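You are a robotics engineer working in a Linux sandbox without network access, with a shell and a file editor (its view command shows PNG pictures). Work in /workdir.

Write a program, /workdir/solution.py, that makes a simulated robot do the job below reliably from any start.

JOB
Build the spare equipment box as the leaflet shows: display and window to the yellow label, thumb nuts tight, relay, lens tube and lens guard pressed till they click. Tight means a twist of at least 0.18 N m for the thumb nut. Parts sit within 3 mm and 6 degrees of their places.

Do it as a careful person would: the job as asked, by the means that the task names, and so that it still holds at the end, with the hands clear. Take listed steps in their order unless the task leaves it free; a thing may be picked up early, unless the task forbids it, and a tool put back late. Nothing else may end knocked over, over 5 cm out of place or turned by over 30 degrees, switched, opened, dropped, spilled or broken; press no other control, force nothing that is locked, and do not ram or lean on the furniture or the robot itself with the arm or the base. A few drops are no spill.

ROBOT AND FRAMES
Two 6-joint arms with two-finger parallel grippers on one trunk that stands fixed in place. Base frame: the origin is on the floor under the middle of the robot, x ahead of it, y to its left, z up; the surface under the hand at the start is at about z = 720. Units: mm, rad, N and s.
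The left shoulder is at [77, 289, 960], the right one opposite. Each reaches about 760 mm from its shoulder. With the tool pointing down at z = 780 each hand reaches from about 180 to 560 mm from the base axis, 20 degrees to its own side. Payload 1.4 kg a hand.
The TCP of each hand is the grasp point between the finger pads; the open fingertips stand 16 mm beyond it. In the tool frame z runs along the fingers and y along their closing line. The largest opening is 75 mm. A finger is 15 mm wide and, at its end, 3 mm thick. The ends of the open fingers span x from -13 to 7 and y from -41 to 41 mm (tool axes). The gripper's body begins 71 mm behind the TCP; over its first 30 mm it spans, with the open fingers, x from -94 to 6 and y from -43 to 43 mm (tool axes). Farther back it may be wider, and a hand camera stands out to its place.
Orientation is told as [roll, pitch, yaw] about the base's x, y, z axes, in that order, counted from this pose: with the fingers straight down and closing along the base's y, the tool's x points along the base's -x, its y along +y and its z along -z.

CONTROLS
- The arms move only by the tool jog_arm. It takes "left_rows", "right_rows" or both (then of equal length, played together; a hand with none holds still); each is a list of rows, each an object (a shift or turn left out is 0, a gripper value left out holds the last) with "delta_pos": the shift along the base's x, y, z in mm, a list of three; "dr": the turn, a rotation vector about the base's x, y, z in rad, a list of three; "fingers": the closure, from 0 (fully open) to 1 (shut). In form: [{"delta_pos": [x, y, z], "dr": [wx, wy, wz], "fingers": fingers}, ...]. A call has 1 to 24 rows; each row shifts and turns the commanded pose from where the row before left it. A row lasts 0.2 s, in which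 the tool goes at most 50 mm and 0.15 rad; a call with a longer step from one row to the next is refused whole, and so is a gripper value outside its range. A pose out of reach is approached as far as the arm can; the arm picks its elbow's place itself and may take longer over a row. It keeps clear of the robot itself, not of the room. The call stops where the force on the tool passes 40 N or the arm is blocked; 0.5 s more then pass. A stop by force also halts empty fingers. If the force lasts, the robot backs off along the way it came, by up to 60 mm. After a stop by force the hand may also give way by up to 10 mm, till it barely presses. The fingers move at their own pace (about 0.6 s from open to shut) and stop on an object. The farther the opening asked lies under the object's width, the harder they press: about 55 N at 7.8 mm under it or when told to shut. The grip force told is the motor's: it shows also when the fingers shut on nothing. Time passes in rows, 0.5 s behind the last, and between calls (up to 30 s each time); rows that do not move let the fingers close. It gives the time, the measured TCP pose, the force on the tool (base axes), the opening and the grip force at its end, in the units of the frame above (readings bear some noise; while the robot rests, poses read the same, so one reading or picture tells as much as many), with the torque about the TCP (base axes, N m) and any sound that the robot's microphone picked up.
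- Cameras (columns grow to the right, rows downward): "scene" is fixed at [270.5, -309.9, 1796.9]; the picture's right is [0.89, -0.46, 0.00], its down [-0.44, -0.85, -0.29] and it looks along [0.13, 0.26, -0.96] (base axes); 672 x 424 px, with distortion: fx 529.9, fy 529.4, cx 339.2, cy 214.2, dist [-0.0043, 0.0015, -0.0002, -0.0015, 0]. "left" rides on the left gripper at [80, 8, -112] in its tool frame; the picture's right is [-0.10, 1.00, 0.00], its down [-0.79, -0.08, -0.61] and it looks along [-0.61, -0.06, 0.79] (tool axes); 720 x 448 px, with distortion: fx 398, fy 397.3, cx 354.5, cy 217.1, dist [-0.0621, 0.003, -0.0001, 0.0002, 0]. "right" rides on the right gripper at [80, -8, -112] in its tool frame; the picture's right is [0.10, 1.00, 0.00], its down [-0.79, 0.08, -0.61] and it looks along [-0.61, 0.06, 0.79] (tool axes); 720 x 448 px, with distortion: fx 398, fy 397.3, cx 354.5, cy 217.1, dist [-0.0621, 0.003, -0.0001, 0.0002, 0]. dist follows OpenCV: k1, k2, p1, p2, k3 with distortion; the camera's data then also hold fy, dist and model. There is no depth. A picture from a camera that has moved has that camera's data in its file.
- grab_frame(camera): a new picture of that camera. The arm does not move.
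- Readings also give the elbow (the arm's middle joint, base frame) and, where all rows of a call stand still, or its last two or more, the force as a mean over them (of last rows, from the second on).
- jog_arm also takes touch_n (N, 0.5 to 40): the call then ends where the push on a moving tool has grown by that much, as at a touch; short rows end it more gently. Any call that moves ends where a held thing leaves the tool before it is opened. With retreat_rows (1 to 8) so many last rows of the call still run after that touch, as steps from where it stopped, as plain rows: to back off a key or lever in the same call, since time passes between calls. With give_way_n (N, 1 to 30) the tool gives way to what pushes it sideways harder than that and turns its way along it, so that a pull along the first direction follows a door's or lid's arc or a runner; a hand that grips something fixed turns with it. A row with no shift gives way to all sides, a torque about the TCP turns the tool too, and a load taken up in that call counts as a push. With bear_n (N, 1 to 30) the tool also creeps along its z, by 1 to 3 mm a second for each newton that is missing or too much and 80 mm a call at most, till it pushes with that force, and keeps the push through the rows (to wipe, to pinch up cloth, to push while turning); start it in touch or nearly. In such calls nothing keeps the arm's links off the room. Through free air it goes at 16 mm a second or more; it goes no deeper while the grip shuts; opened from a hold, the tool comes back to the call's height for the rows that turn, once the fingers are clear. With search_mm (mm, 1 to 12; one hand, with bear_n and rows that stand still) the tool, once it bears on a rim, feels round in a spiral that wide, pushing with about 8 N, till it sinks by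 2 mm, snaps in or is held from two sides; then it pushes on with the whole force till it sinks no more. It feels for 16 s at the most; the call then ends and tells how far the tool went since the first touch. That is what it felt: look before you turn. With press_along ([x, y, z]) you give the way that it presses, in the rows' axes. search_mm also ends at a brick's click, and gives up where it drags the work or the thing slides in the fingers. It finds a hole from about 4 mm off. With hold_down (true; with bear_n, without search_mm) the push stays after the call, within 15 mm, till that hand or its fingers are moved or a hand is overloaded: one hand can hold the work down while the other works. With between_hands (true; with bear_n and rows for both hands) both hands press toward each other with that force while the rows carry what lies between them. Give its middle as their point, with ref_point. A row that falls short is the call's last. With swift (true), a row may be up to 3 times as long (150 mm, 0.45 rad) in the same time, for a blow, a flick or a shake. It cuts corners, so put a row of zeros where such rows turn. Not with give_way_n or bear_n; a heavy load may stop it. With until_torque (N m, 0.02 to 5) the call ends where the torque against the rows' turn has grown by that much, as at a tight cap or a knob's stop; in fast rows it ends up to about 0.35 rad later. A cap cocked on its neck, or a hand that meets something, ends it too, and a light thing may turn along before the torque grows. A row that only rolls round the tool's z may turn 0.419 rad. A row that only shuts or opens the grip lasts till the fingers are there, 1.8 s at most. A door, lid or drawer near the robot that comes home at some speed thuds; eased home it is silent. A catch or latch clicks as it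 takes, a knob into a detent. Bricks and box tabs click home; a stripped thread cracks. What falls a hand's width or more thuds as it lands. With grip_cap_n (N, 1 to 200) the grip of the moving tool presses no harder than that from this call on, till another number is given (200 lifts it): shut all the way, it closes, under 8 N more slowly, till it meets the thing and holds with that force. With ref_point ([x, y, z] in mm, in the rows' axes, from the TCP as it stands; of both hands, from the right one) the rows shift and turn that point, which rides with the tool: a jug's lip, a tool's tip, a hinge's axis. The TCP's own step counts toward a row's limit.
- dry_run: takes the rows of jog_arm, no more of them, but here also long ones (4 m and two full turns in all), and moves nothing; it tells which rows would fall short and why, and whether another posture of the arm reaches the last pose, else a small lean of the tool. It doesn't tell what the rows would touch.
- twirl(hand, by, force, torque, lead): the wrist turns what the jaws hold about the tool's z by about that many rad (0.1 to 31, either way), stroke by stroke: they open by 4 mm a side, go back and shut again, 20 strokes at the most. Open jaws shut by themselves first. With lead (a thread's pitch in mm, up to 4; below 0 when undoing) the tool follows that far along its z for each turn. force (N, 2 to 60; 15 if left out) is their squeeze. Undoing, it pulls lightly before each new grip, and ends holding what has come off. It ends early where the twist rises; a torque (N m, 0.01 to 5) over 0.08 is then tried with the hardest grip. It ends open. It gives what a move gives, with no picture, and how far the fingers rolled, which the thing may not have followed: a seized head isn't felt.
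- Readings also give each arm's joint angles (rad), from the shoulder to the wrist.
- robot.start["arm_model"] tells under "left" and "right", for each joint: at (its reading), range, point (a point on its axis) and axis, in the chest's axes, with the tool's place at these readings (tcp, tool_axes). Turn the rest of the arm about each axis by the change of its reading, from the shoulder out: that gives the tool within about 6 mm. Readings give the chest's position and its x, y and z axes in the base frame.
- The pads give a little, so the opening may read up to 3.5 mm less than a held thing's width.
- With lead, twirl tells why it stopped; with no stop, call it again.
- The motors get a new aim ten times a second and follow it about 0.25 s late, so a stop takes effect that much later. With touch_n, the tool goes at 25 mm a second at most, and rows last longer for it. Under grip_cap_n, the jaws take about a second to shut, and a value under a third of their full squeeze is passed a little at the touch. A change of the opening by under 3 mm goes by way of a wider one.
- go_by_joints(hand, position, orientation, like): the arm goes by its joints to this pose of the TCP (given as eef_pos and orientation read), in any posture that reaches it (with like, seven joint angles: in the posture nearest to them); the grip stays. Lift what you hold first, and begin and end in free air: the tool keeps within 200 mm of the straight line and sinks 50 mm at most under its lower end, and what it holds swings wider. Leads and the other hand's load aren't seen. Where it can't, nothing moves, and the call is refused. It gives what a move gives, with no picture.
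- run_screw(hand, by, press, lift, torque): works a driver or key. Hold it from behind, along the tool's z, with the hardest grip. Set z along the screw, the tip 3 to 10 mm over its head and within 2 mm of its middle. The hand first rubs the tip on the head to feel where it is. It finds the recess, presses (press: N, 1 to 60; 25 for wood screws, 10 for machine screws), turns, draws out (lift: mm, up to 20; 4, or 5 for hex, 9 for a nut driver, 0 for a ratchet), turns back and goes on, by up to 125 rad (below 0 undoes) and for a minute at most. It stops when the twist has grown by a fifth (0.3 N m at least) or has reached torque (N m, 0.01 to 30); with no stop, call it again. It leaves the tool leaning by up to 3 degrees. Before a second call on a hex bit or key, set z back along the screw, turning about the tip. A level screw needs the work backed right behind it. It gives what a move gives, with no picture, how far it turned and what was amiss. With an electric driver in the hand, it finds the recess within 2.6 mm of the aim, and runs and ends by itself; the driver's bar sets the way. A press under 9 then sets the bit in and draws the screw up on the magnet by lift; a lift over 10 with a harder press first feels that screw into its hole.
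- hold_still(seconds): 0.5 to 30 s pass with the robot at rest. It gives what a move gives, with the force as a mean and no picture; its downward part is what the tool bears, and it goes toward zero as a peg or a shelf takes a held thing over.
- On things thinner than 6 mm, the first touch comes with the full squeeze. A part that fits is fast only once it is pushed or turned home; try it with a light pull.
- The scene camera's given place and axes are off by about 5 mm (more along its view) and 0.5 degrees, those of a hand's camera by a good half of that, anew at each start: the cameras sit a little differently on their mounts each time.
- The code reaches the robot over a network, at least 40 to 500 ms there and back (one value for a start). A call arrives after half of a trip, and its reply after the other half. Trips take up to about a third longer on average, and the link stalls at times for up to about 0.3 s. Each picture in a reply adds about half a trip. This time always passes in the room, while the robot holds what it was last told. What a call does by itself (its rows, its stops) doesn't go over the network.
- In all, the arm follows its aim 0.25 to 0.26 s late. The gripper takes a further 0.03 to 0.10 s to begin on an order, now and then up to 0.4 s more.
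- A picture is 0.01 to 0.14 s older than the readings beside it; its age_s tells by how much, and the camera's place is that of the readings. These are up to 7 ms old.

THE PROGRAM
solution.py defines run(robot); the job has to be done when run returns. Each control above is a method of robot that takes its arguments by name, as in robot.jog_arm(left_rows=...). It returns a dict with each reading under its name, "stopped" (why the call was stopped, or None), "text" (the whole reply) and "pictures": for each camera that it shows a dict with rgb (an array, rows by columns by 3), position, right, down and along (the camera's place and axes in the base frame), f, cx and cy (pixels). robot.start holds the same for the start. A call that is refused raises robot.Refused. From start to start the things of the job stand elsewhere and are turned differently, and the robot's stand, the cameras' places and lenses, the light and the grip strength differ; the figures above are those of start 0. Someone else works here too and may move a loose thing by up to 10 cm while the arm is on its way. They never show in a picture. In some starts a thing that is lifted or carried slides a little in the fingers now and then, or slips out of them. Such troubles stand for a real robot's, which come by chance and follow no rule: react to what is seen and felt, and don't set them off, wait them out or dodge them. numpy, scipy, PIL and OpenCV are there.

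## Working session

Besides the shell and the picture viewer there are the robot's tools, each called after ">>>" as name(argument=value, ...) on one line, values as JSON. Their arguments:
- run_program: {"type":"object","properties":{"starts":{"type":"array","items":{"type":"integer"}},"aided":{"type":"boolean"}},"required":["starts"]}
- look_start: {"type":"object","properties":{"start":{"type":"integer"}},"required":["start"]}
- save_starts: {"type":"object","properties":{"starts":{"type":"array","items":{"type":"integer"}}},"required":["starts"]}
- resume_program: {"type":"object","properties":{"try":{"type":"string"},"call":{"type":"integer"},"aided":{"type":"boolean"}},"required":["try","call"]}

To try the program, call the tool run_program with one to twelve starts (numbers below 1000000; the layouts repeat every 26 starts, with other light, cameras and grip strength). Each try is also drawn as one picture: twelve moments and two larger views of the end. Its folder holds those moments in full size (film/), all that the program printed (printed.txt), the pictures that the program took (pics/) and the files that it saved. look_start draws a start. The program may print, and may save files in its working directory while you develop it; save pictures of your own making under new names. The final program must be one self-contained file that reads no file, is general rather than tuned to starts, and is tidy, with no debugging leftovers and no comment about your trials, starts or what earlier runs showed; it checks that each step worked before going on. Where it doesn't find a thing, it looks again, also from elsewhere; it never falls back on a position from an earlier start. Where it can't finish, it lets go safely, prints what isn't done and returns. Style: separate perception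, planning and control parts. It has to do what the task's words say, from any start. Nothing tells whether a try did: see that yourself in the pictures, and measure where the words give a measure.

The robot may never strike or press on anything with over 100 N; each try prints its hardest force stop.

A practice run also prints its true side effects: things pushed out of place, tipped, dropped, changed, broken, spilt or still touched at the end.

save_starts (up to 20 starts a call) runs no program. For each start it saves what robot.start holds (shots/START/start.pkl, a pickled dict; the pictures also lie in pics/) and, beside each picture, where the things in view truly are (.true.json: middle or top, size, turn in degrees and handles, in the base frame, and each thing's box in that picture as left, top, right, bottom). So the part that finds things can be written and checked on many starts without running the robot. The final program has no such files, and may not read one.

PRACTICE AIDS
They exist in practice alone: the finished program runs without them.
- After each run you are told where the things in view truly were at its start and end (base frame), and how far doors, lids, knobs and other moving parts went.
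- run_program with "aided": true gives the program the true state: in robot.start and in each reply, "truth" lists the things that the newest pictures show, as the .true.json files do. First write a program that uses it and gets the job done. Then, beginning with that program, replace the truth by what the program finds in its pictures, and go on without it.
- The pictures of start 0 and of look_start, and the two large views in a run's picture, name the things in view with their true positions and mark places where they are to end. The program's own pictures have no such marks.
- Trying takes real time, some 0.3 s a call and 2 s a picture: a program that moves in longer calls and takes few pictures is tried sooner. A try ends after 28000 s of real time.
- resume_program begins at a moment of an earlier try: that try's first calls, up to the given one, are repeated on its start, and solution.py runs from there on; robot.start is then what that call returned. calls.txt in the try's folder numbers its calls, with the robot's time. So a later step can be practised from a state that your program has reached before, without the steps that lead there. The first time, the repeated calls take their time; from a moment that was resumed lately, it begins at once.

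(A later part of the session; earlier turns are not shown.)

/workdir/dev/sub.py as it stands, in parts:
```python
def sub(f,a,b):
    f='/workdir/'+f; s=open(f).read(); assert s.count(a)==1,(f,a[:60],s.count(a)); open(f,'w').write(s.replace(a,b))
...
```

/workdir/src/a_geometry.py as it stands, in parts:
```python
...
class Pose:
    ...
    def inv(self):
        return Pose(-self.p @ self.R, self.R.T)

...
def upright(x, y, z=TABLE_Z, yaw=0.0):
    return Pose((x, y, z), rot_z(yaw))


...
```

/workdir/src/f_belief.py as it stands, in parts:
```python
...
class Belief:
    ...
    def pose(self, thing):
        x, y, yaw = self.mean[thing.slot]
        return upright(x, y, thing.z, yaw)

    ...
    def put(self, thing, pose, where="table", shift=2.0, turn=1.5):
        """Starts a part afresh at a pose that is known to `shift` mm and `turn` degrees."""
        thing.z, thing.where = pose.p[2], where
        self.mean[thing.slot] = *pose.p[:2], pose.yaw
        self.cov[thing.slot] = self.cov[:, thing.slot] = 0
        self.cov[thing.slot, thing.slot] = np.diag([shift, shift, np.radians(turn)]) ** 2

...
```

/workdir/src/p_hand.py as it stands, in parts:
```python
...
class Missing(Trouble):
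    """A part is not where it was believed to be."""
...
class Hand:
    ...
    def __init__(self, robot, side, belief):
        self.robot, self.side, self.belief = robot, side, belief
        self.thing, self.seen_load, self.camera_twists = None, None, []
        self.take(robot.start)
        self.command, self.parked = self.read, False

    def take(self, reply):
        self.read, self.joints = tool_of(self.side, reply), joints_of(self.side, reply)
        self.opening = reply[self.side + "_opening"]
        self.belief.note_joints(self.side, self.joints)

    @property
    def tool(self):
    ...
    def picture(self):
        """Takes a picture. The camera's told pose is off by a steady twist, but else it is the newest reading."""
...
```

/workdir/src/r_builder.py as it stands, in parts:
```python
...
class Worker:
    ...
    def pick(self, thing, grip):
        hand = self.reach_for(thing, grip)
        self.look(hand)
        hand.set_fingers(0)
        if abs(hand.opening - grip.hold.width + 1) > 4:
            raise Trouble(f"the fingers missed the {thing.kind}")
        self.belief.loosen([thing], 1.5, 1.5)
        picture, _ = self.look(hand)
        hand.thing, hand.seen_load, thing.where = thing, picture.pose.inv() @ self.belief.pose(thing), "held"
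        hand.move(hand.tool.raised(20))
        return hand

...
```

```bash
cd /workdir && cat dev/harness.py dev/cheat.py dev/e1.py dev/make.py dev/m.py dev/mock.py dev/lg.sh dev/z.py dev/sub.py dev/lib.py
```

```text
# ---------------------------------------------------------------- dev harness
import pickle, io, base64, time, traceback, sys, zlib, os
np.set_printoptions(precision=1,suppress=True,linewidth=200)
NAMES={'stud bracket':'bracket','damper':'damper','spacer sleeve':'sleeve','carrier plate':'plate','spare gauge':'gauge','backup cell':'cell','drier cartridge':'drier','hood':'hood','thumb nut':'nut','relay':'relay','lens tube':'tube','lens guard':'guard'}
class D: calls=0; t=0; truth=[]; out=None; npic=0; t0=time.time(); depth=0; worker=None; last=None; pics=[]
def note(*a):
    if D.out is None: D.out=open('log.txt','w')
    print(f'[{D.calls} {D.t:.0f}s]'+' '*D.depth,*a,file=D.out,flush=True)
def short(x):
    if isinstance(x,np.floating): x=float(x)
    if isinstance(x,Pose): return f'P({x.p.round(1)} y{np.degrees(x.yaw):.0f})'
    if isinstance(x,Thing): return f'{x.kind}#{x.slot.start//3-16}'
    if isinstance(x,Hand): return x.side
    if isinstance(x,Grip): return f'G({x.side} w{x.hold.width} t{np.degrees(x.tilt):.0f} h{np.degrees(x.heading):.0f} o{x.opening:.0f} c{x.cost:.1f} at{x.tool.p.round()} {[short(b) for b in x.blockers] or ""})'
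    if isinstance(x,Move): return f'M({short(x.thing)} {short(x.pick)} -> {short(x.pose)} h{np.degrees(x.place.heading):.0f})'
    if isinstance(x,Drag): return f'Drag({short(x.poses[0])}->{short(x.poses[-1])} {short(x.grips[0])} {[short(b) for b in x.blockers]} c{x.cost:.1f})'
    if isinstance(x,Fit): return f'Fit({short(x.pose)} {x.score:.2f} {x.count})'
    if isinstance(x,Seat): return f'Seat({x.kind} {x.at})'
    if isinstance(x,np.ndarray) and x.ndim==1: return str(x.round(1))
    if isinstance(x,float): return f'{x:.2f}'
    if isinstance(x,(list,tuple,set)): return '['+' '.join(short(v) for v in list(x)[:6])+']' if not (len(x) and isinstance(list(x)[0],np.ndarray) and list(x)[0].ndim>1) else '[..]'
    if isinstance(x,dict): return '{'+' '.join(f'{short(k)}:{short(v)}' for k,v in x.items())+'}' if 'text' not in x else 'reply'
    if isinstance(x,Picture): return 'pic'
    return str(x)[:90]
class Spy:
    def __init__(s,robot): s.robot=robot; s.start=robot.start; s.Refused=robot.Refused
    def __getattr__(s,name):
        def call(**k):
            o=getattr(s.robot,name)(**k); D.calls+=1; D.t=o.get('t',D.t)
            if o.get('truth'): D.truth=o['truth']
            if name=='grab_frame': D.npic+=1; return o
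            D.last=o
            side=k.get('hand') or ('left' if 'left_rows' in k else 'right'); rows=k.get(side+'_rows',[])
            extra=[l for l in o['text'].split('\n') if not l.startswith(('left_','right_','chest','t:','truth')) and 'joints allow' not in l]
            note('  ~',name[:5],side[0],len(rows),np.sum([r['delta_pos'] for r in rows],0) if rows else '',{a:(np.round(b,2) if not isinstance(b,str) else b) for a,b in k.items() if 'rows' not in a and a!='hand'} or '',
                 'at',o[side+'_eef_pos'],'F',o[side+'_ft_force'],'M',o[side+'_moment'],'op',o[side+'_opening'],o['stopped'] or '',' | '.join(extra)[:500])
            return o
        return call
def trace(cls,*names,result=False):
    for name in names:
        def wrap_(f,name=name):
            def g(self,*a,**k):
                note(name,*[short(x) for x in a],*[f'{n}={short(x)}' for n,x in k.items()]); D.depth+=1
                try:
                    r=f(self,*a,**k)
                    if result: note('->',short(r))
                    return r
                except Trouble as e: note('TROUBLE',e); raise
                finally: D.depth-=1
            return g
        if hasattr(cls,name): setattr(cls,name,wrap_(getattr(cls,name)))
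def overlay(P,placed,col=(0,0,255),im=None):
    if im is None:
        im=cv2.convertScaleAbs(P.rgb[...,::-1].copy(),alpha=1.3)
        im[cv2.morphologyEx(P.free,cv2.MORPH_GRADIENT,np.ones((2,2),np.uint8))>0]=(255,128,0)
    if placed:
        for u in expected_edges(P,placed,spacing=5).pixels: cv2.circle(im,(int(u[0]*16),int(u[1]*16)),9,col,-1,cv2.LINE_AA,4)
    return im
def true_of(thing,B):
    p=B.pose(thing).p; c=[t for t in D.truth if NAMES.get(t['name'])==thing.kind]
    return min(c,key=lambda t:norm(np.array(t['centre'][:2])-p[:2])) if c else None
def patch_look(W):
    f=W.look
    def look(self,hand,*a,**k):
        P,sc=r=f(self,hand,*a,**k); B=self.belief
        placed=B.placed([t for t in B.standing() if in_view(P,t.shape,B.pose(t))])
        if hand.thing: placed.append((hand.thing.shape,P.pose@hand.seen_load))
        os.makedirs('ov',exist_ok=True); cv2.imwrite(f'ov/{D.calls:04d}.jpg',overlay(P,placed),[1,85])
        with open('looks.pkl','ab') as o: o.write(dumps(dict(call=D.calls,side=hand.side,rgb=cv2.imencode('.png',P.rgb)[1],lens=(P.focal,P.centre,P.dist),read=P.read,pose=P.pose,tool=P.tool,joints=P.joints,opening=P.opening,mean=B.mean.copy(),mount=B.mount(hand.side),
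              things=[(t.kind,t.where,B.pose(t)) for t in B.things],held=hand.thing and (hand.thing.kind,hand.seen_load),truth=D.truth,table=P.table)))
        near=sorted(sc,key=lambda t:norm(B.pose(t).p-hand.tool.p))[:4]
        def err(t):
            tr=true_of(t,B); return '' if tr is None else str((B.pose(t).p[:2]-tr['centre'][:2]).round(1))
        note('  look',' '.join(f'{short(t)}:{sc[t][0]:.2f}/{sc[t][1]}{err(t)}' for t in near),'| low:',' '.join(f'{short(t)}:{v[0]:.2f}/{v[1]}' for t,v in sc.items() if v[0]<0.35 and v[1]>15 and t not in near),'tool',hand.tool.p)
        if hand.thing:
            hp=hand.tool@hand.load; c=[t for t in D.truth if NAMES.get(t['name'])==hand.thing.kind]; tr=min(c,key=lambda t:norm(np.array(t['centre'][:2])-hp.p[:2])) if c else None
            if tr: note('  held',short(hp),'true',tr['centre'][:2],tr['foot_top_z'],'yaw',tr['yaw'],'tilt',tr['tilt'],[(t['centre'][:2],t['yaw']) for t in D.truth if t['name']=='stud bracket'])
        return r
    W.look=look
class Pk(pickle.Pickler):
    def persistent_id(s,o):
        if isinstance(o,Spy): return 'robot'
        if isinstance(o,type) and globals().get(o.__name__) is o and o.__module__==Pose.__module__: return o.__name__
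        if isinstance(o,Shape): return 'shape:'+[k for k,v in SHAPES.items() if v is o][0]
def dumps(x):
    b=io.BytesIO(); Pk(b).dump(x); return b.getvalue()
def load_from(f,robot=None):
    u=pickle.Unpickler(f); u.persistent_load=lambda n: robot if n=='robot' else SHAPES[n[6:]] if n.startswith('shape:') else globals()[n]; return u.load()
def checkpoint(W,tag):
    os.makedirs('ck',exist_ok=True); open(f'ck/{D.calls:04d}_{tag}.z','wb').write(zlib.compress(dumps((W,D.calls)))); note('CHECKPOINT',tag,f'real {time.time()-D.t0:.0f}s cpu {time.process_time():.0f}s pics {D.npic}')
def restore(robot):
    W,D.calls=load_from(io.BytesIO(zlib.decompress(base64.b64decode(RESUME))),robot); return W
VIEWS0=[(0.95,230,980,0,0),(0.15,230,980,0,0),(-0.65,230,980,0,0),(-0.45,380,950,0.25,0),(-0.35,520,900,0.55,0),(0.1,520,900,0.55,0),(0.1,380,950,0.25,0),
 (0.15,420,910,0.0,1.3),(0.6,380,950,0.25,0),(0.55,520,900,0.55,0),(0.6,420,910,0.0,-1.3),(0.9,330,930,0.3,0.6)]
def stub_clutter():
    H=np.zeros(FLOOR.size[::-1],np.float32); X=FLOOR.points(); x,y=X[...,0],X[...,1]
    H[(x>470)&(x<535)&(y>110)&(y<330)]=10; H[(x>420)&(y>365)]=45; H[(x>735)&(np.abs(y)<270)]=270
    return Clutter(H,(H==0)&(x>212)&(x<800)&(y>-640)&(y<600))
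def cheat_survey(W):
    B=W.belief; Ps=[]; T=[]
    for h in W.hands.values(): h.glide(h.swing(h.command,polar_tool(h.side,*PARK),FAST),0)
    for h in W.hands.values():
        for v in VIEWS0:
            h.glide(h.swing(h.command,polar_tool(h.side,*v),FAST)); Ps.append(h.picture())
            for t in D.truth:
                if t['name'] in NAMES and not any(k[0]==NAMES[t['name']] and norm(k[1].p[:2]-t['centre'][:2])<3 for k in T):
                    T.append((NAMES[t['name']],upright(t['centre'][0],t['centre'][1],t['foot_top_z'][0],np.radians(t['yaw']))))
        h.glide(h.swing(h.command,polar_tool(h.side,*PARK),FAST)); h.parked=True
    for n,p in T: B.put([t for t in B.of_kind(n) if t.where=='lost'][0],p,shift=1,turn=1)
    cov0=B.cov.copy(); order=[8,6,10,7,11,0,9,1,3,5,4,2]; order=order+[k+12 for k in order]
    for rep in range(2):
        B.cov=cov0.copy()
        if rep: B.cov[:48,:48]*=0.5**2
        for k in order:
            P=Ps[k]; B.note_joints(P.side,P.joints); B.observe(P)
    for side in SIDES: W.table_colours[side]=table_colour([P for P in Ps if P.side==side])
    W.clutter=stub_clutter()
    note('survey',len(T),[np.degrees(B.errors(s)[0]) for s in SIDES],[B.errors(s)[1,:3] for s in SIDES])
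Builder.again=lambda s,seat,n: n<5 and (seat.kind in('cell',)) or n<2 and seat.kind=='drier'
trace(Worker,'pick','put_down','clear_away','pull','park','seek'); trace(Builder,'fit','enter'); trace(Hand,'stroke'); trace(Builder,'bring','miss','lower',result=True); patch_look(Worker)
def run(robot):
    robot=Spy(robot)
    try:
        if RESUME:
            W=restore(robot); B=W.belief
            if hasattr(B,'told_mounts'):
                for s in SIDES:
                    W.hands[s].camera_twists=[]; m=B.told_mounts[s]; B.errors(s)[1]+=np.r_[m.p-MOUNTS[s].p,vector_of(m.R@MOUNTS[s].R.T)]
                B.cov[:48,:48]+=Belief().cov[:48,:48]*0.3**2; del B.told_mounts
            for k,p in dict(relay=upright(282.3,-181.4,yaw=0.21),tube=upright(436,290.7),guard=upright(440.2,187.7)).items():
                if W.one(k).where=='lost': B.put(W.one(k),p); note('added',k)
            for t,p in zip([t for t in B.of_kind('nut') if t.where=='lost'],(upright(363,-134),upright(523,-412))): B.put(t,p)
        else:
            W=Builder(robot); W.done=0; cheat_survey(W); checkpoint(W,'survey')
            W.insist(W.draw_bracket); checkpoint(W,'drawn')
        for seat in [s for step in LEAFLET for s in step][W.done:STOP]:
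            W.insist(W.fit,seat); W.done+=1; checkpoint(W,f'{W.done}{seat.kind}')
    except Exception: note(traceback.format_exc()); print('failed')
STOP=20
import sys,glob,base64
# make.py [experiment.py] [checkpoint]
code=''.join(open(f).read() for f in sorted(glob.glob('/workdir/src/*.py')))
if len(sys.argv)>1:
    code+='\nRESUME='+(repr(base64.b64encode(open(sys.argv[2],'rb').read()).decode()) if len(sys.argv)>2 else 'None')+'\n'
    code+=open('/workdir/dev/harness.py').read()+open('/workdir/dev/cheat.py').read()+open(sys.argv[1]).read()
open('/workdir/solution.py','w').write(code.rstrip()+'\n'); compile(code,'solution.py','exec')
# m.py experiment start... : runs the experiment on the mock; logs in /tmp/mock/N
exec(open('/workdir/dev/lib.py').read()); RESUME=None
for f in ('harness','cheat','mock'): exec(compile(open(f'/workdir/dev/{f}.py').read(),f,'exec'))
exec(compile(open(sys.argv[1]).read(),sys.argv[1],'exec')); STOP=99
import shutil
for n in map(int,sys.argv[2:]):
    shutil.rmtree(f'/tmp/mock/{n}',ignore_errors=True); os.makedirs(f'/tmp/mock/{n}'); os.chdir(f'/tmp/mock/{n}'); D.out=None; D.calls=D.npic=D.depth=0; t0=time.process_time()
    M=mock_for(n); run(M)
    print(n,'built',sum(bool(t[2]) for t in M.things),'t',round(M.t),'calls',D.calls,'pics',D.npic,'cpu',round(time.process_time()-t0),M.events[:8],flush=True)
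# kinematic stand-in for the robot with a flat-colour ray caster; only for exercising code paths
COL={'damper':(28,28,30),'sleeve':(190,195,200),'nut':(170,135,40),'cell':(30,130,60),'drier':(70,100,135),'relay':(215,110,35),'tube':(170,40,40),'guard':(215,180,25),
     'gauge':(175,178,182),'plate':(20,80,175),'bracket':(150,152,156),'hood':(165,167,172),'junk':(150,110,70)}
class MockRefused(Exception): pass
class Mock:
    Refused=MockRefused
    def __init__(s,start,things,mean,seed=0,junk=()):
        s.start=start; s.B=Belief(); s.B.mean[:48]=mean[:48]; s.rng=np.random.default_rng(seed)
        for side in SIDES: s.B.errors(side)[2]=0
        s.things=[[k,p,None] for k,p in things]; s.junk=list(junk); s.t=0.; s.cmd={d:tool_of(d,start) for d in SIDES}; s.read=dict(s.cmd); s.open={d:75. for d in SIDES}; s.held={d:None for d in SIDES}
        s.rays={}; s.events=[]; s.hook=None; s.turned={}
    def true(s,side,read=None):
        read=read or s.read[side]; return s.B.true_tool(side,read,inverse(side,read))
    def reply(s,text='',stopped=None):
        o={'t':s.t,'stopped':stopped,'text':text,'pictures':{}}
        for d in SIDES:
            r=s.read[d]; q=inverse(d,r); g=SIGN[d]
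            o.update({d+'_eef_pos':r.p.round(1).tolist(),d+'_orientation':Rotation.from_matrix(r.R@TOOL_DOWN).as_euler('xyz').tolist(),d+'_ft_force':[0,0,0],d+'_moment':[0,0,0],d+'_opening':s.open[d],d+'_grip_force':0,
                      d+'_joint angles':[g*q[0],q[1],0,q[2],q[3],g*q[4]+np.pi/2,g*q[5]]})
        return o
    def seat_under(s,th):
        k,p,_=th
        for seat in [x for step in LEAFLET for x in step if x.kind==k]:
            base=[t for t in s.things if t[0]==seat.base][0]
            if base[0]=='bracket' or base[2]:
                g=nearest_fit(k,base[1]@Pose(seat.at),p.yaw)
                if norm(g.p[:2]-p.p[:2])<9 and p.p[2]>g.p[2]-15: return seat,g
        return None,None
    def floor(s,th):
        seat,g=s.seat_under(th)
        if seat is None: return TABLE_Z
        inside=norm(g.p[:2]-th[1].p[:2])<1.0 or th[1].p[2]<g.p[2]+seat.entry-1
        return g.p[2]+(seat.entry if not inside else seat.entry-3 if seat.finish=='screw' and not s.turned.get(id(th)) else 0)
    def goto(s,d,read):
        h=s.held[d]
        if h and h[0][0]=='bracket':
            a,b=s.true(d)(PINCH),s.true(d,read)(PINCH); ps=dragged(h[0][1],h[1],h[0][1]((*h[1],0))[:2]+(b-a)[:2],2)
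            if ps: h[0][1]=ps[-1]
        elif h:
            f=s.floor(h[0]); p=s.true(d,read)@h[1]
            if p.p[2]<f: read=read.raised(f-p.p[2]); p=s.true(d,read)@h[1]
            h[0][1]=p
        s.read[d]=read; s.collide(d)
    def collide(s,d):
        T=s.true(d); pts=T(np.vstack([finger_points(s.open[d])[::2],body_points(d)[::3]])); h=s.held[d]
        for th in s.things:
            if (h and th is h[0]) or norm(th[1].p[:2]-T.p[:2])>260: continue
            if SHAPES[th[0]].distance(th[1].inv()(pts)).min()<-1.2: s.event(f'HIT {d} {th[0]}')
            if h and h[0][0]!='bracket' and not th[2] and th[0]!='bracket' and SHAPES[th[0]].distance(th[1].inv()(h[0][1](SHAPES[h[0][0]].skin))).min()<-1: s.event(f'LOAD {h[0][0]} HITS {th[0]}')
            if h and h[0][0]=='bracket' and SHAPES['bracket'].distance(h[0][1].inv()(th[1](SHAPES[th[0]].skin))).min()<-1: s.event(f'BRACKET HITS {th[0]}')
        if pts[:,2].min()<TABLE_Z-1: s.event(f'HIT {d} table')
    def event(s,e):
        if not s.events or s.events[-1][1]!=e or s.t-s.events[-1][0]>5: s.events.append((round(s.t),e)); note('EVENT',e)
    def drop(s,d):
        th=s.held[d][0]; s.held[d]=None
        if th[0]!='bracket':
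            seat,g=s.seat_under(th)
            if seat and s.floor(th)<g.p[2]+seat.entry-1: th[1],th[2]=g.raised(s.floor(th)-g.p[2]),seat
            else:
                if th[1].p[2]>TABLE_Z+6: s.event(f'DROP {th[0]} {th[1].p[2]-TABLE_Z:.0f}')
                th[1],th[2]=upright(*th[1].p[:2],yaw=th[1].yaw),None
    def fingers(s,d,want):
        if s.held[d]:
            if want>s.open[d]+1.5: s.drop(d); s.open[d]=want
            return
        T=s.true(d); c=T(PINCH)
        if want<s.open[d]:
            for th in s.things:
                for hold in HOLDS[th[0]]:
                    l=th[1].inv()(c)-(*hold.at,0); ok=hold.across is None or abs(np.sin(np.arctan2(T.R[1,1],T.R[0,1])-th[1].yaw-hold.across))<0.3
                    if ok and norm(l[:2])<7 and hold.floor<l[2]<hold.floor+25 and want<hold.width<s.open[d]+1:
                        if th[0]!='bracket': th[1]=th[1].shifted(T.R[:,1]*((c-th[1]((*hold.at,0)))@T.R[:,1])*(1,1,0))
                        s.held[d]=(th,hold.at if th[0]=='bracket' else T.inv()@th[1]); s.open[d]=hold.width-1.3; return
        s.open[d]=want
    def jog_arm(s,left_rows=None,right_rows=None,bear_n=None,search_mm=None,**k):
        text=''
        for d,rows in (('left',left_rows),('right',right_rows)):
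            assert rows is None or 1<=len(rows)<=24
            for n,r in enumerate(rows or ()):
                dp,dr=np.array(r.get('delta_pos',(0,0,0)),float),np.array(r.get('dr',(0,0,0)),float)
                if norm(dp)>50 or norm(dr)>(0.419 if abs(unit(dr)@s.cmd[d].R[:,2])>0.99 else 0.15): raise MockRefused(f'row too long {dp} {dr}')
                if 'fingers' in r: s.fingers(d,75*(1-r['fingers']))
                c=Pose(s.cmd[d].p+dp,rot_of(dr)@s.cmd[d].R); q=inverse(d,c); s.t+=0.2
                if q is None or abs(q[3])>1.5 or abs(q[5])>2.06: s.cmd[d]=s.read[d]; s.event('out of reach'); return s.reply('out of reach')
                s.cmd[d]=c; s.goto(d,c.shifted(s.rng.normal(size=3)*0.4) if norm(dp)>0 else s.read[d])
                if s.hook: s.hook(s,d)
            if rows and bear_n and s.held[d]:
                th=s.held[d][0]; seat,g=s.seat_under(th)
                if search_mm and seat and norm(g.p[:2]-th[1].p[:2])<search_mm: s.goto(d,s.read[d].shifted((g.p-th[1].p)*(1,1,0)))
                s.goto(d,s.read[d].raised(-80)); s.cmd[d]=s.read[d]; text='sound: a click' if seat and seat.finish=='click' else ''
        s.t+=0.7; return s.reply(text)
    def twirl(s,hand,by,**k):
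        s.t+=20
        if s.held[hand]: s.turned[id(s.held[hand][0])]=1; s.goto(hand,s.read[hand].raised(-20)); s.drop(hand)
        s.open[hand]=33; s.cmd[hand]=s.read[hand]; return s.reply('the twist rose')
    def hold_still(s,seconds): s.t+=seconds; return s.reply()
    def grab_frame(s,camera):
        s.t+=0.3; data=dict(s.start['pictures'][camera]); P=Picture(camera,data,s.read[camera],None,0); P.pose=s.true(camera)@s.B.mount(camera)
        c=s.read[camera]@MOUNTS[camera]; data.update(position=c.p+(1,-1,0.5),right=c.R[:,0],down=c.R[:,1],along=c.R[:,2])
        h,w=P.rgb.shape[:2]
        if camera not in s.rays: s.rays[camera]=P.rays(np.stack(np.meshgrid(np.arange(w),np.arange(h)),-1).astype(float)).astype(np.float32)
        im=np.empty((h,w,3),np.float32); im[:]=(98,128,108); depth=np.full((h,w),1e9,np.float32); R=s.rays[camera]
        for shape,pose,kind in [(SHAPES[k],p,k) for k,p,_ in s.things]+s.junk:
            if not in_view(P,shape,pose): continue
            cam=pose.inv()@P.pose
            for n,(solid,hull) in enumerate(zip(shape.solids,shape.hulls)):
                u=P.project(pose(hull)); x0,y0=np.maximum(u.min(0)-3,0).astype(int); x1,y1=np.minimum(u.max(0)+4,(w,h)).astype(int)
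                if x1<=x0 or y1<=y0: continue
                way=R[y0:y1,x0:x1].reshape(-1,3)@cam.R.T; a,b=solid.span(cam.p,way); X=cam.p+way*a[:,None]; top=X[:,2]>hull[:,2].max()-0.02
                shade=np.where(top,1.15,0.62 if isinstance(solid,Cylinder) else np.where(np.abs(np.abs(X[:,0]-hull[:,0].mean())-np.ptp(hull[:,0])/2)<0.02,0.55,0.8))*(0.55 if n and kind in('plate','bracket') else 0.2 if n and kind=='hood' else 1)
                col=shade[:,None]*np.array(COL[kind])
                if kind=='drier': col[top]=(215,215,215)
                if kind=='gauge' and n: col=shade[:,None]*np.array(COL['tube'])
                for m in shape.marks:
                    if isinstance(m,Ring): col[top&(np.abs(X[:,2]-m.z)<0.1)&(np.hypot(X[:,0]-m.x,X[:,1]-m.y)<m.r)]*=0.3
                front=~top&(X[:,1]<hull[:,1].min()+0.02)&(np.abs(X[:,0])<25)&(n==0)
                if kind=='bracket': col[front&(X[:,2]>5)&(X[:,2]<16)]=(150,125,25)
                if kind=='gauge': col[front&(X[:,2]>10)&(X[:,2]<30)]=(20,25,25)
                ok=((a<b)&(a>5)).reshape(y1-y0,-1)&(a.reshape(y1-y0,-1)<depth[y0:y1,x0:x1])
                depth[y0:y1,x0:x1][ok]=a.reshape(ok.shape)[ok]; im[y0:y1,x0:x1][ok]=col.reshape(*ok.shape,3)[ok]
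        if camera!='scene':
            P.opening=s.open[camera]; mask_gripper(P,s.B.mount(camera),0); im[P.free==0]=25
        data['rgb']=np.clip(cv2.GaussianBlur(im,(0,0),0.8),0,255).astype(np.uint8); o=dict(t=s.t,text='',stopped=None); o['pictures']={camera:data}
        inv={v:k for k,v in NAMES.items()}
        o['truth']=[dict(name=inv[k],centre=p(SHAPES[k].middle*(0,0,1)).round(1).tolist(),foot_top_z=[round(p.p[2],1),round(p.p[2]+SHAPES[k].height,1)],yaw=round(np.degrees(p.yaw),1),tilt=round(np.degrees(p.lean))) for k,p,_ in s.things]
        return o
def mock_for(n,seed=0):
    st,L,T=survey_log(n); f=f'/workdir/dev/cache/full{n}.pkl'
    if os.path.exists(f): T=[(k,Pose(p,R)) for k,p,R in pickle.load(open(f,'rb'))]
    return Mock(st,T,pickle.load(open(f'/workdir/dev/cache/true{n}.pkl','rb'))[1],seed)
#!/bin/bash
# lg.sh run : compact log
grep -v " look \|miss right\|miss left\| stroke \|^  \|lower " runs/$1/log.txt | sed 's/jog_a //; s/  */ /g; s/np.int64//g; s/np.float64//g' | cut -c1-${2:-190}
# z.py run x0 y0 w h zoom call...
exec(open('/workdir/dev/lib.py').read())
run=sys.argv[1]; x0,y0,w,h,z=map(int,sys.argv[2:7]); calls=list(map(int,sys.argv[7:])); ims=[]
for l in load_looks(run):
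    if l['call'] in calls:
        P=look_pic(l); placed=[(SHAPES[k],p) for k,wh,p in l['things'] if wh in('table','built') and in_view(P,SHAPES[k],p)]
        if l['held']: placed.append((SHAPES[l['held'][0]],P.pose@l['held'][1]))
        im=draw(P,placed,z)[y0*z:(y0+h)*z,x0*z:(x0+w)*z].copy(); cv2.putText(im,str(l['call']),(4,16),0,0.6,(255,0,255),2); ims.append(im)
mont(ims,'/tmp/a.png',max(1,min(len(ims),1500//(w*z))))
def sub(f,a,b):
    f='/workdir/'+f; s=open(f).read(); assert s.count(a)==1,(f,a[:60],s.count(a)); open(f,'w').write(s.replace(a,b))
def cut(f,a,b,new=''):
    "replaces from marker a up to (not including) marker b"
    f='/workdir/'+f; s=open(f).read(); assert s.count(a)==1,(f,a,s.count(a)); i=s.index(a); j=s.index(b,i+1) if b else len(s); open(f,'w').write(s[:i]+new+s[j:])
import glob,pickle,sys,os
os.environ['OPENBLAS_NUM_THREADS']='1'
sys.path.insert(0,'/workdir/dev')
for _f in sorted(glob.glob('/workdir/src/*.py')): exec(compile(open(_f).read(),_f,'exec'))
from mont import mont
np.set_printoptions(precision=2,suppress=True,linewidth=170)
exec(open('/workdir/dev/util.py').read())
```

```bash
cd /workdir && python - <<'E'
import sys; sys.path.insert(0,'dev')
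from sub import *
sub('src/p_hand.py','''        self.command, self.parked = self.read, False
        return reply

    def play''','''        self.command, self.parked = self.read, False
        if self.thing and self.opening < self.held_width - 4:
            thing, self.thing, pose = self.thing, None, self.tool @ self.load
            self.belief.put(thing, upright(*pose.p[:2], yaw=pose.yaw), "lost")
            raise Missing(thing)
        return reply

    def play''')
sub('src/p_hand.py','self.thing, self.seen_load, self.camera_twists = None, None, []','self.thing, self.seen_load, self.held_width, self.camera_twists = None, None, 0.0, []')
sub('src/r_builder.py','''        hand.thing, hand.seen_load, thing.where = thing, picture.pose.inv() @ self.belief.pose(thing), "held"
''','''        hand.thing, hand.seen_load, thing.where = thing, picture.pose.inv() @ self.belief.pose(thing), "held"
        hand.held_width = hand.opening
''')
sub('dev/e1.py',"n<5 and (seat.kind in('cell',)) or n<2 and seat.kind=='drier'","n<3 and (seat.kind in('cell',)) or n<1 and seat.kind=='drier'")
E
python dev/make.py dev/e1.py runs/021_start28/ck/0333_6gauge.z; timeout 500 python dev/m.py dev/e1.py 28; tail -5 /tmp/mock/28/log.txt | cut -c1-200
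```

```text
failed
28 built 19 t 993 calls 619 pics 248 cpu 129 []
  File "harness", line 45, in g
  File "/workdir/src/s_steps.py", line 21, in bring
    raise Trouble(f"no {seat.kind} is at hand")
Trouble: no guard is at hand
```

>>> resume_program(try="021_start28", call=333, aided=true)

```text
start 28: the program ran to its end; ended at 804 s after 64 calls; force stops 0; side effects: eb relay is still touched; picture: runs/026_start28/film.png
truly, at the start (base frame, mm): stud bracket middle [597.0, -18.0, 771.0], turned -145.0 degrees; damper middle [323.0, 281.0, 727.0], turned 72.0 degrees; spacer sleeve middle [446.0, 238.0, 743.0], turned -166.0 degrees; damper middle [332.0, 14.0, 727.0], turned 136.0 degrees; spacer sleeve middle [483.0, 117.0, 743.0], turned -41.0 degrees; damper middle [372.0, 285.0, 727.0], turned 72.0 degrees; spacer sleeve middle [452.0, 4.0, 743.0], turned -157.0 degrees; damper middle [326.0, -100.0, 727.0], turned 75.0 degrees; spacer sleeve middle [646.0, 136.0, 743.0], turned 175.0 degrees; carrier plate middle [596.0, 250.0, 727.0], turned -94.0 degrees; spare gauge middle [596.0, -362.0, 741.0], turned -98.0 degrees; backup cell middle [537.0, 113.0, 737.0], turned 34.0 degrees; drier cartridge middle [404.0, 46.0, 737.0], turned 73.0 degrees; hood middle [572.0, -215.0, 755.0], turned -174.0 degrees; thumb nut middle [410.0, -9.0, 727.0], turned 175.0 degrees; thumb nut middle [435.0, -159.0, 727.0], turned -21.0 degrees
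truly, at the end (base frame, mm): stud bracket middle [310.0, 2.0, 771.0], turned 131.0 degrees; damper middle [318.0, -69.0, 747.0], turned 47.0 degrees; spacer sleeve middle [446.0, 238.0, 743.0], turned -166.0 degrees; damper middle [378.0, -15.0, 747.0], turned -2.0 degrees; spacer sleeve middle [646.0, 136.0, 743.0], turned 175.0 degrees; carrier plate middle [310.0, 3.0, 762.0], turned 131.0 degrees; spare gauge middle [329.0, 20.0, 781.0], turned 130.0 degrees; backup cell middle [537.0, 113.0, 737.0], turned 34.0 degrees; drier cartridge middle [398.0, 150.0, 737.0], turned 85.0 degrees; hood middle [572.0, -215.0, 755.0], turned -174.0 degrees; thumb nut middle [435.0, -159.0, 727.0], turned -21.0 degrees; thumb nut middle [523.0, -412.0, 727.0], turned 16.0 degrees; lens tube middle [436.0, 291.0, 732.0], turned -5.0 degrees; relay middle [304.0, -37.0, 780.0], turned -56.0 degrees; lens guard middle [440.0, 188.0, 727.0], turned 86.0 degrees; drive roller middle [461.0, 469.0, 740.0], turned 180.0 degrees
failed
```

```bash
cd /workdir && cat runs/026_start28/log.txt | tail -70 | sed 's/jog_a //; s/  */ /g; s/np.int64//g; s/np.float64//g' | cut -c1-230
```

```text
[381 772s] held P([309.2 -39.7 768.9] y131) true [306.0, -37.0] [768.0, 793.0] yaw -62.0 tilt 88 [([310.0, 2.0], 131.0)]
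[381 772s] miss right Seat(relay (-31.0, 29.3, 4.4))
[381 772s] -> [ 1.2 0.1 9.5 -0.2]
[381 772s] stroke P([298.8 -21.9 805.9] y39)
[382 775s] ~ r 9 [-1. -0.8 9.8] at [298.7, -21.9, 805.9] F [0.0, 0.3, 1.8] M [-0.03, 0.01, -0.01] op 16.7 
[383 775s] look plate#5:0.69/291[ 0.8 -0.2] damper#1:0.83/12[0.1 0.2] gauge#6:0.70/129[-0. -0.2] bracket#0:0.62/137[0.3 0. ] | low: tool [307.1 -42. 799.1]
[383 775s] held P([307.2 -40.8 770.6] y131) true [304.0, -38.0] [769.0, 794.0] yaw -52.0 tilt 88 [([310.0, 2.0], 131.0)]
[383 775s] miss right Seat(relay (-31.0, 29.3, 4.4))
[383 775s] -> [-0.8 -1. 11.2 -0.2]
[383 775s] stroke P([299.4 -20.9 806.9] y38) 11
[384 780s] ~ r 12 [ 0.6 1. -10. ] at [299.6, -21.5, 802.8] F [-1.9, -1.1, 20.2] M [-0.03, 0.46, -0.04] op 16.7 
[385 780s] look plate#5:0.69/303[ 0.8 -0.2] damper#1:0.70/13[0.1 0.3] gauge#6:0.72/129[-0. -0.2] bracket#0:0.56/137[0.3 0. ] | low: tool [308.4 -40.8 797. ]
[385 780s] held P([308.5 -39.2 768.7] y131) true [305.0, -37.0] [767.0, 793.0] yaw -61.0 tilt 87 [([310.0, 2.0], 131.0)]
[385 780s] miss right Seat(relay (-31.0, 29.3, 4.4))
[385 780s] -> [ 0.6 0.6 9.3 -0.2]
[385 780s] stroke P([299. -22.2 805.5] y40)
[386 783s] ~ r 9 [-0.4 -1.3 9.6] at [300.5, -21.1, 805.6] F [0.7, -0.6, 0.5] M [-0.02, 0.03, -0.01] op 16.7 
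[387 783s] look plate#5:0.70/290[ 0.8 -0.2] damper#1:0.85/12[0.1 0.3] gauge#6:0.70/127[-0. -0.2] bracket#0:0.59/138[0.3 0. ] | low: tool [309.3 -41.5 798.7]
[387 783s] held P([309.4 -40.2 770.3] y131) true [306.0, -37.0] [768.0, 794.0] yaw -51.0 tilt 87 [([310.0, 2.0], 131.0)]
[387 783s] miss right Seat(relay (-31.0, 29.3, 4.4))
[387 783s] -> [ 1.4 -0.3 10.9 -0.2]
[387 783s] stroke P([299.2 -21. 806.7] y38) 11
[388 788s] ~ r 12 [-0.8 0.6 -9.8] at [298.4, -21.2, 802.8] F [-1.6, -0.9, 19.6] M [0.02, 0.38, 0.02] op 16.7 
[389 788s] look plate#5:0.70/301[ 0.8 -0.2] damper#1:0.65/12[0.1 0.3] gauge#6:0.74/132[-0. -0.2] bracket#0:0.56/142[0.3 0. ] | low: tool [307.3 -40.6 797. ]
[389 788s] held P([307.3 -39.2 768.7] y131) true [304.0, -37.0] [767.0, 793.0] yaw -54.0 tilt 87 [([310.0, 2.0], 131.0)]
[389 788s] miss right Seat(relay (-31.0, 29.3, 4.4))
[389 788s] -> [-0.7 0.7 9.3 0. ]
[389 788s] stroke P([299.1 -22. 805.5] y39)
[390 791s] ~ r 9 [-0. -1. 9.8] at [299.3, -21.5, 806.1] F [-0.4, -1.4, 0.7] M [-0.08, -0.04, -0.01] op 16.7 
[391 791s] look plate#5:0.70/290[-0.2 -0.2] damper#1:0.92/11[0.1 0.3] gauge#6:0.70/129[-0. -0.2] bracket#0:0.62/140[0.3 0. ] | low: tool [307.6 -41.6 799.4]
[391 791s] held P([307.6 -40.4 771. ] y131) true [304.0, -37.0] [769.0, 794.0] yaw -48.0 tilt 87 [([310.0, 2.0], 131.0)]
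[391 791s] miss right Seat(relay (-31.0, 29.3, 4.4))
[391 791s] -> [-0.4 -0.6 11.6 -0.2]
[391 791s] stroke P([299.7 -21. 806.7] y36) 11
[392 795s] ~ r 12 [ 0.5 0.7 -10.2] at [299.4, -22.5, 802.8] F [-1.7, 1.0, 21.2] M [-0.04, 0.49, -0.04] op 16.7 
[393 795s] look plate#5:0.69/301[-0.2 -0.2] damper#1:0.68/13[0.1 0.3] gauge#6:0.72/128[-0. -0.2] bracket#0:0.56/137[0.3 0. ] | low: tool [308.1 -41.8 797.1]
[393 795s] held P([308.2 -40.3 768.9] y131) true [305.0, -38.0] [767.0, 793.0] yaw -58.0 tilt 87 [([310.0, 2.0], 131.0)]
[393 795s] miss right Seat(relay (-31.0, 29.3, 4.4))
[393 795s] -> [ 0.2 -0.5 9.5 0.2]
[393 795s] stroke P([299.4 -21.9 805.5] y37)
[394 799s] ~ r 9 [-0.4 -0.9 9.8] at [298.8, -23.4, 806.1] F [0.5, 0.6, 4.0] M [-0.05, 0.07, -0.01] op 16.7 
[395 799s] look plate#5:0.70/288[-0.2 -0.2] damper#1:0.90/12[0.1 0.3] gauge#6:0.71/130[-0. -0.2] bracket#0:0.62/135[0.3 0. ] | low: tool [306.9 -43.3 799.4]
[395 799s] held P([306.9 -42. 771.1] y131) true [304.0, -39.0] [769.0, 794.0] yaw -50.0 tilt 87 [([310.0, 2.0], 131.0)]
[395 799s] miss right Seat(relay (-31.0, 29.3, 4.4))
[395 799s] -> [-1.1 -2.2 11.7 -0. ]
[395 799s] stroke P([299.4 -20.9 806.5] y35) 11
[396 803s] ~ r 12 [ 0.4 1.9 -10.4] at [298.5, -21.8, 802.5] F [-3.0, -0.9, 21.4] M [-0.04, 0.48, 0.05] op 16.7 
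[397 803s] look plate#5:0.69/300[-0.2 -0.2] damper#1:0.76/11[0.1 0.3] gauge#6:0.73/131[-0. -0.2] bracket#0:0.58/139[0.3 0. ] | low: tool [307.3 -41.1 797.1]
[397 803s] held P([307.5 -39.8 769. ] y131) true [304.0, -37.0] [768.0, 793.0] yaw -56.0 tilt 88 [([310.0, 2.0], 131.0)]
[397 803s] miss right Seat(relay (-31.0, 29.3, 4.4))
[397 803s] -> [-0.5 0. 9.6 0.1]
[397 803s] TROUBLE the relay did not go in
[397 803s] TROUBLE the relay did not go in
[397 803s] Traceback (most recent call last):
 File "solution.py", line 2085, in run
 W.insist(W.fit,seat); W.done+=1; checkpoint(W,f'{W.done}{seat.kind}')
 ~~~~~~~~^^^^^^^^^^^^
 File "solution.py", line 1913, in insist
 return step(*arguments)
 File "solution.py", line 1993, in g
 r=f(self,*a,**k)
 File "solution.py", line 1924, in fit
 self.enter(hand, seat)
 ~~~~~~~~~~^^^^^^^^^^^^
 File "solution.py", line 1993, in g
 r=f(self,*a,**k)
 File "solution.py", line 1896, in enter
 raise Trouble(f"the {seat.kind} did not go in")
<run_path>.Trouble: the relay did not go in
```

View /workdir/runs/026_start28/film.png

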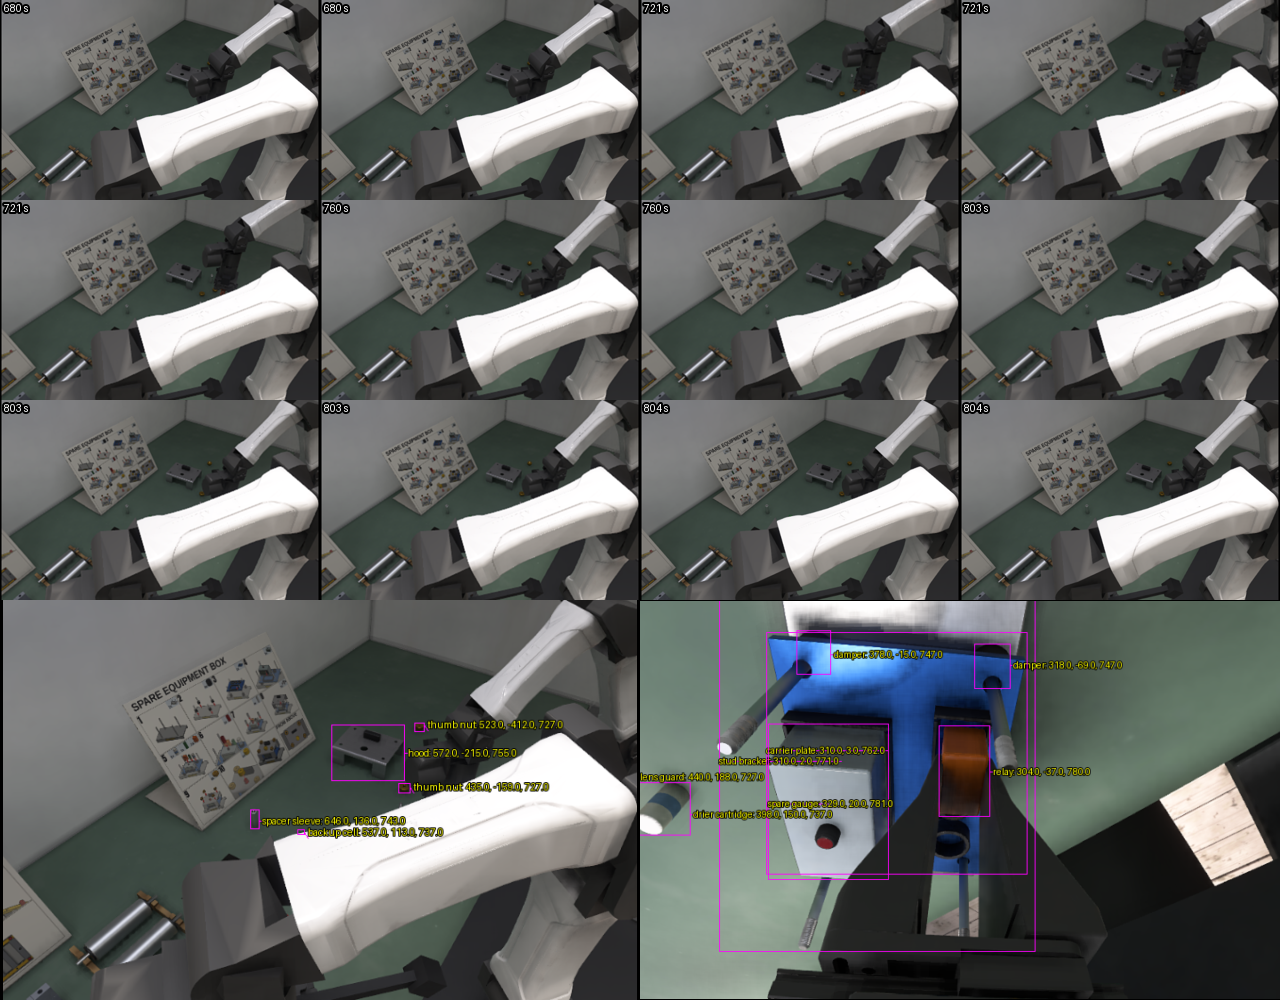

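```bash
cd /workdir && cat runs/026_start28/log.txt | head -50 | sed 's/jog_a //; s/  */ /g; s/np.int64//g; s/np.float64//g' | cut -c1-250; ls runs/026_start28/ov
```

```text
[333 0s] added relay
[333 0s] added tube
[333 0s] added guard
[333 0s] fit Seat(relay (-31.0, 29.3, 4.4))
[333 0s] bring Seat(relay (-31.0, 29.3, 4.4))
[333 0s] -> M(relay#7 G(right w18 t0 h12 o38 c0.0 at[ 283. -181. 750.] ) -> P([308.5 -39.6 759.4] y131) h131)
[333 0s] pick relay#7 G(right w18 t0 h12 o38 c0.0 at[ 283. -181. 750.] )
[334 687s] ~ r 24 [ -39.2 -210. -36.5] at [283.6, -169.7, 806.7] F [-0.9, 0.7, 2.1] M [-0.01, 0.03, 0.0] op 38.3 
[335 687s] look relay#7:0.83/102 nut#18:0.78/50[0.7 0.3] damper#1:0.72/21[0.1 0.1] nut#16:0.67/18[ 1.1 -0.4] | low: tool [ 286.1 -179.9 803.1]
[336 689s] ~ r 3 [ -1.3 -1. -31.8] at [279.2, -170.8, 774.9] F [0.6, 0.4, 2.2] M [-0.01, 0.01, 0.04] op 38.3 
[337 689s] look relay#7:0.75/120[ 1. -0.7] nut#18:0.80/42[0.7 0.4] damper#1:0.62/24[0. 0.1] nut#17:0.64/39[0.3 0.2] | low: tool [ 282.2 -181.8 771.5]
[338 692s] ~ r 2 [ 0.6 0.6 -20.8] at [280.7, -169.5, 756.0] F [0.3, -0.1, 1.7] M [0.05, 0.01, -0.01] op 38.3 
[339 692s] look relay#7:0.62/138[ 0.9 -0.6] nut#18:0.79/39[0.7 0.4] damper#1:0.64/21[0. 0.] plate#5:0.56/176[ 1.1 -0.1] | low: tool [ 284.1 -180.9 752.2]
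[340 694s] ~ r 2 [0. 0. 0.] at [280.8, -170.0, 755.5] F [0.7, 0.0, 0.0] M [0.0, -0.01, -0.01] op 17.0 
[341 694s] look relay#7:0.76/65 damper#1:0.70/26[ 0. -0.] nut#16:0.67/36[ 1.1 -0.4] plate#5:0.56/197[ 1.1 -0.1] | low: tool [ 283.9 -181.2 751.7]
[342 696s] ~ r 2 [ 0.3 -0.3 20.1] at [281.4, -170.1, 775.2] F [1.1, -0.2, -2.6] M [0.03, -0.04, -0.05] op 17.0 
[343 700s] ~ r 24 [ 20.4 89.1 113.4] at [283.8, -164.2, 885.8] F [2.4, 2.5, 0.5] M [0.02, 0.06, 0.03] op 0.0 stopped in row 11 (right hand): the held thing left the tool; the commanded pose is now the measured one heard: thud | stopped in row 11 (rig
[343 700s] TROUBLE the relay is not where it was
[343 700s] seek relay#7 110
[344 702s] ~ r 5 [-61.1 -24. 21.8] at [221.0, -189.8, 908.2] F [-0.6, 0.7, -0.4] M [-0.01, -0.02, -0.01] op 0.0 
[345 702s] look damper#1:0.86/11[ 0. -0.] nut#18:0.64/14[0.7 0.4] nut#16:0.75/49[ 1.1 -0.4] plate#5:0.67/279[ 1.1 -0.1] | low: tool [ 224.7 -201.7 905. ]
[345 702s] fit Seat(relay (-31.0, 29.3, 4.4))
[345 702s] bring Seat(relay (-31.0, 29.3, 4.4))
[345 702s] -> M(relay#7 G(right w18 t0 h22 o38 c0.0 at[ 326. -176. 750.] ) -> P([308.2 -39.7 759.4] y131) h131)
[345 702s] pick relay#7 G(right w18 t0 h22 o38 c0.0 at[ 326. -176. 750.] )
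[346 706s] ~ r 8 [ 103. 24.5 -103.8] at [325.6, -163.3, 807.1] F [2.1, 1.1, -0.1] M [0.02, -0.01, -0.08] op 38.0 
[347 706s] look relay#7:0.68/102 nut#18:0.82/55[0.6 0.4] nut#16:0.72/70[ 1.1 -0.3] damper#1:0.85/22[-0. -0.] | low: tool [ 327.2 -173.1 803.7]
[348 708s] ~ r 3 [ -1.4 -2.8 -32.4] at [325.0, -165.5, 771.5] F [0.0, 0.4, 1.0] M [0.01, 0.05, 0.01] op 38.0 
[349 708s] look relay#7:0.55/126 nut#18:0.79/43[0.6 0.4] nut#16:0.69/72[ 1.1 -0.3] damper#1:0.79/26[-0. -0.] | low: tool [ 326.5 -175. 768.6]
[350 710s] ~ r 2 [ -0.7 -0.9 -19.1] at [322.7, -167.4, 753.3] F [0.0, 0.6, 1.7] M [-0.03, 0.04, -0.01] op 38.0 
[351 710s] look relay#7:0.58/138 nut#18:0.78/33[0.6 0.4] nut#16:0.73/55[ 1.1 -0.3] damper#1:0.76/27[-0. -0.] | low: tool [ 324.1 -177.3 749.7]
[352 713s] ~ r 2 [0. 0. 0.] at [322.2, -167.3, 753.0] F [0.5, 0.0, 1.6] M [-0.01, -0.03, 0.03] op 16.7 
[353 713s] look relay#7:0.74/54[-2.2 -1.8] nut#16:0.68/73[ 1.1 -0.3] damper#1:0.75/27[ 0. -0.] sleeve#13:0.53/80[ 0.2 -0.1] | low: tool [ 324.1 -177.2 749.9]
[354 715s] ~ r 2 [-0.9 -0.7 19.8] at [323.2, -167.6, 772.2] F [2.0, 1.3, -2.7] M [0.02, -0.01, -0.02] op 16.7 
[355 721s] ~ r 24 [-10.5 101.1 112.9] at [311.4, -67.7, 884.8] F [-2.0, -3.2, 0.4] M [-0.02, 0.04, 0.01] op 16.7 
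[356 724s] ~ r 11 [-13.2 43.2 -58.8] at [300.1, -23.8, 827.7] F [1.1, 0.1, 0.6] M [-0.03, 0.02, -0.03] op 16.7 
[357 724s] look plate#5:0.66/265[ 0.9 -0.2] damper#1:0.67/10[0. 0.] gauge#6:0.72/130[ 0.1 -0.3] damper#3:0.57/10[ 1.1 -1. ] | low: tool [309.7 -44.5 821.2]
[357 724s] held P([309.8 -43.6 791.3] y131) true [307.0, -41.0] [791.0, 815.0] yaw -150.0 tilt 90 [([310.0, 2.0], 131.0)]
[357 724s] enter right Seat(relay (-31.0, 29.3, 4.4))
[357 724s] stroke P([298.2 -19.9 808.3] y13)
[358 728s] ~ r 9 [ -1.5 3.8 -19. ] at [298.4, -20.0, 808.8] F [-0.6, 0.0, 1.4] M [0.0, 0.01, 0.01] op 16.7 
[359 728s] look plate#5:0.70/308[ 0.9 -0.2] damper#1:0.74/10[0. 0.] gauge#6:0.68/130[ 0.1 -0.3] bracket#0:0.59/146[ 0.3 -0.1] | low: tool [307.4 -40.3 801.9]
[359 728s] held P([307.7 -39. 772. ] y131) true [304.0, -37.0] [772.0, 796.0] yaw -145.0 tilt 90 [([310.0, 2.0], 131.0)]
[359 728s] miss right Seat(relay (-31.0, 29.3, 4.4))
[359 728s] -> [-0.3 0.8 12.6 0.2]
[359 728s] stroke P([299. -21.1 808.4] y15) 11
[360 732s] ~ r 12 [ 0.7 -1.1 -11.2] at [298.8, -21.4, 803.4] F [-0.8, 0.8, 17.7] M [0.0, 0.48, 0.04] op 16.7 
[361 732s] look plate#5:0.70/308[ 0.9 -0.2] damper#1:0.51/11[0. 0.1] gauge#6:0.68/129[ 0. -0.3] bracket#0:0.54/142[ 0.3 -0.1] | low: tool [308.5 -41.1 797.8]
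[361 732s] held P([309.1 -39.9 768. ] y131) true [306.0, -38.0] [769.0, 793.0] yaw -162.0 tilt 90 [([310.0, 2.0], 131.0)]
[361 732s] miss right Seat(relay (-31.0, 29.3, 4.4))
0335.jpg
0337.jpg
0339.jpg
0341.jpg
0345.jpg
0347.jpg
0349.jpg
0351.jpg
0353.jpg
0357.jpg
0359.jpg
0361.jpg
0363.jpg
0365.jpg
0367.jpg
0369.jpg
0371.jpg
0373.jpg
0375.jpg
0377.jpg
0379.jpg
0381.jpg
0383.jpg
0385.jpg
0387.jpg
0389.jpg
0391.jpg
0393.jpg
0395.jpg
0397.jpg
```

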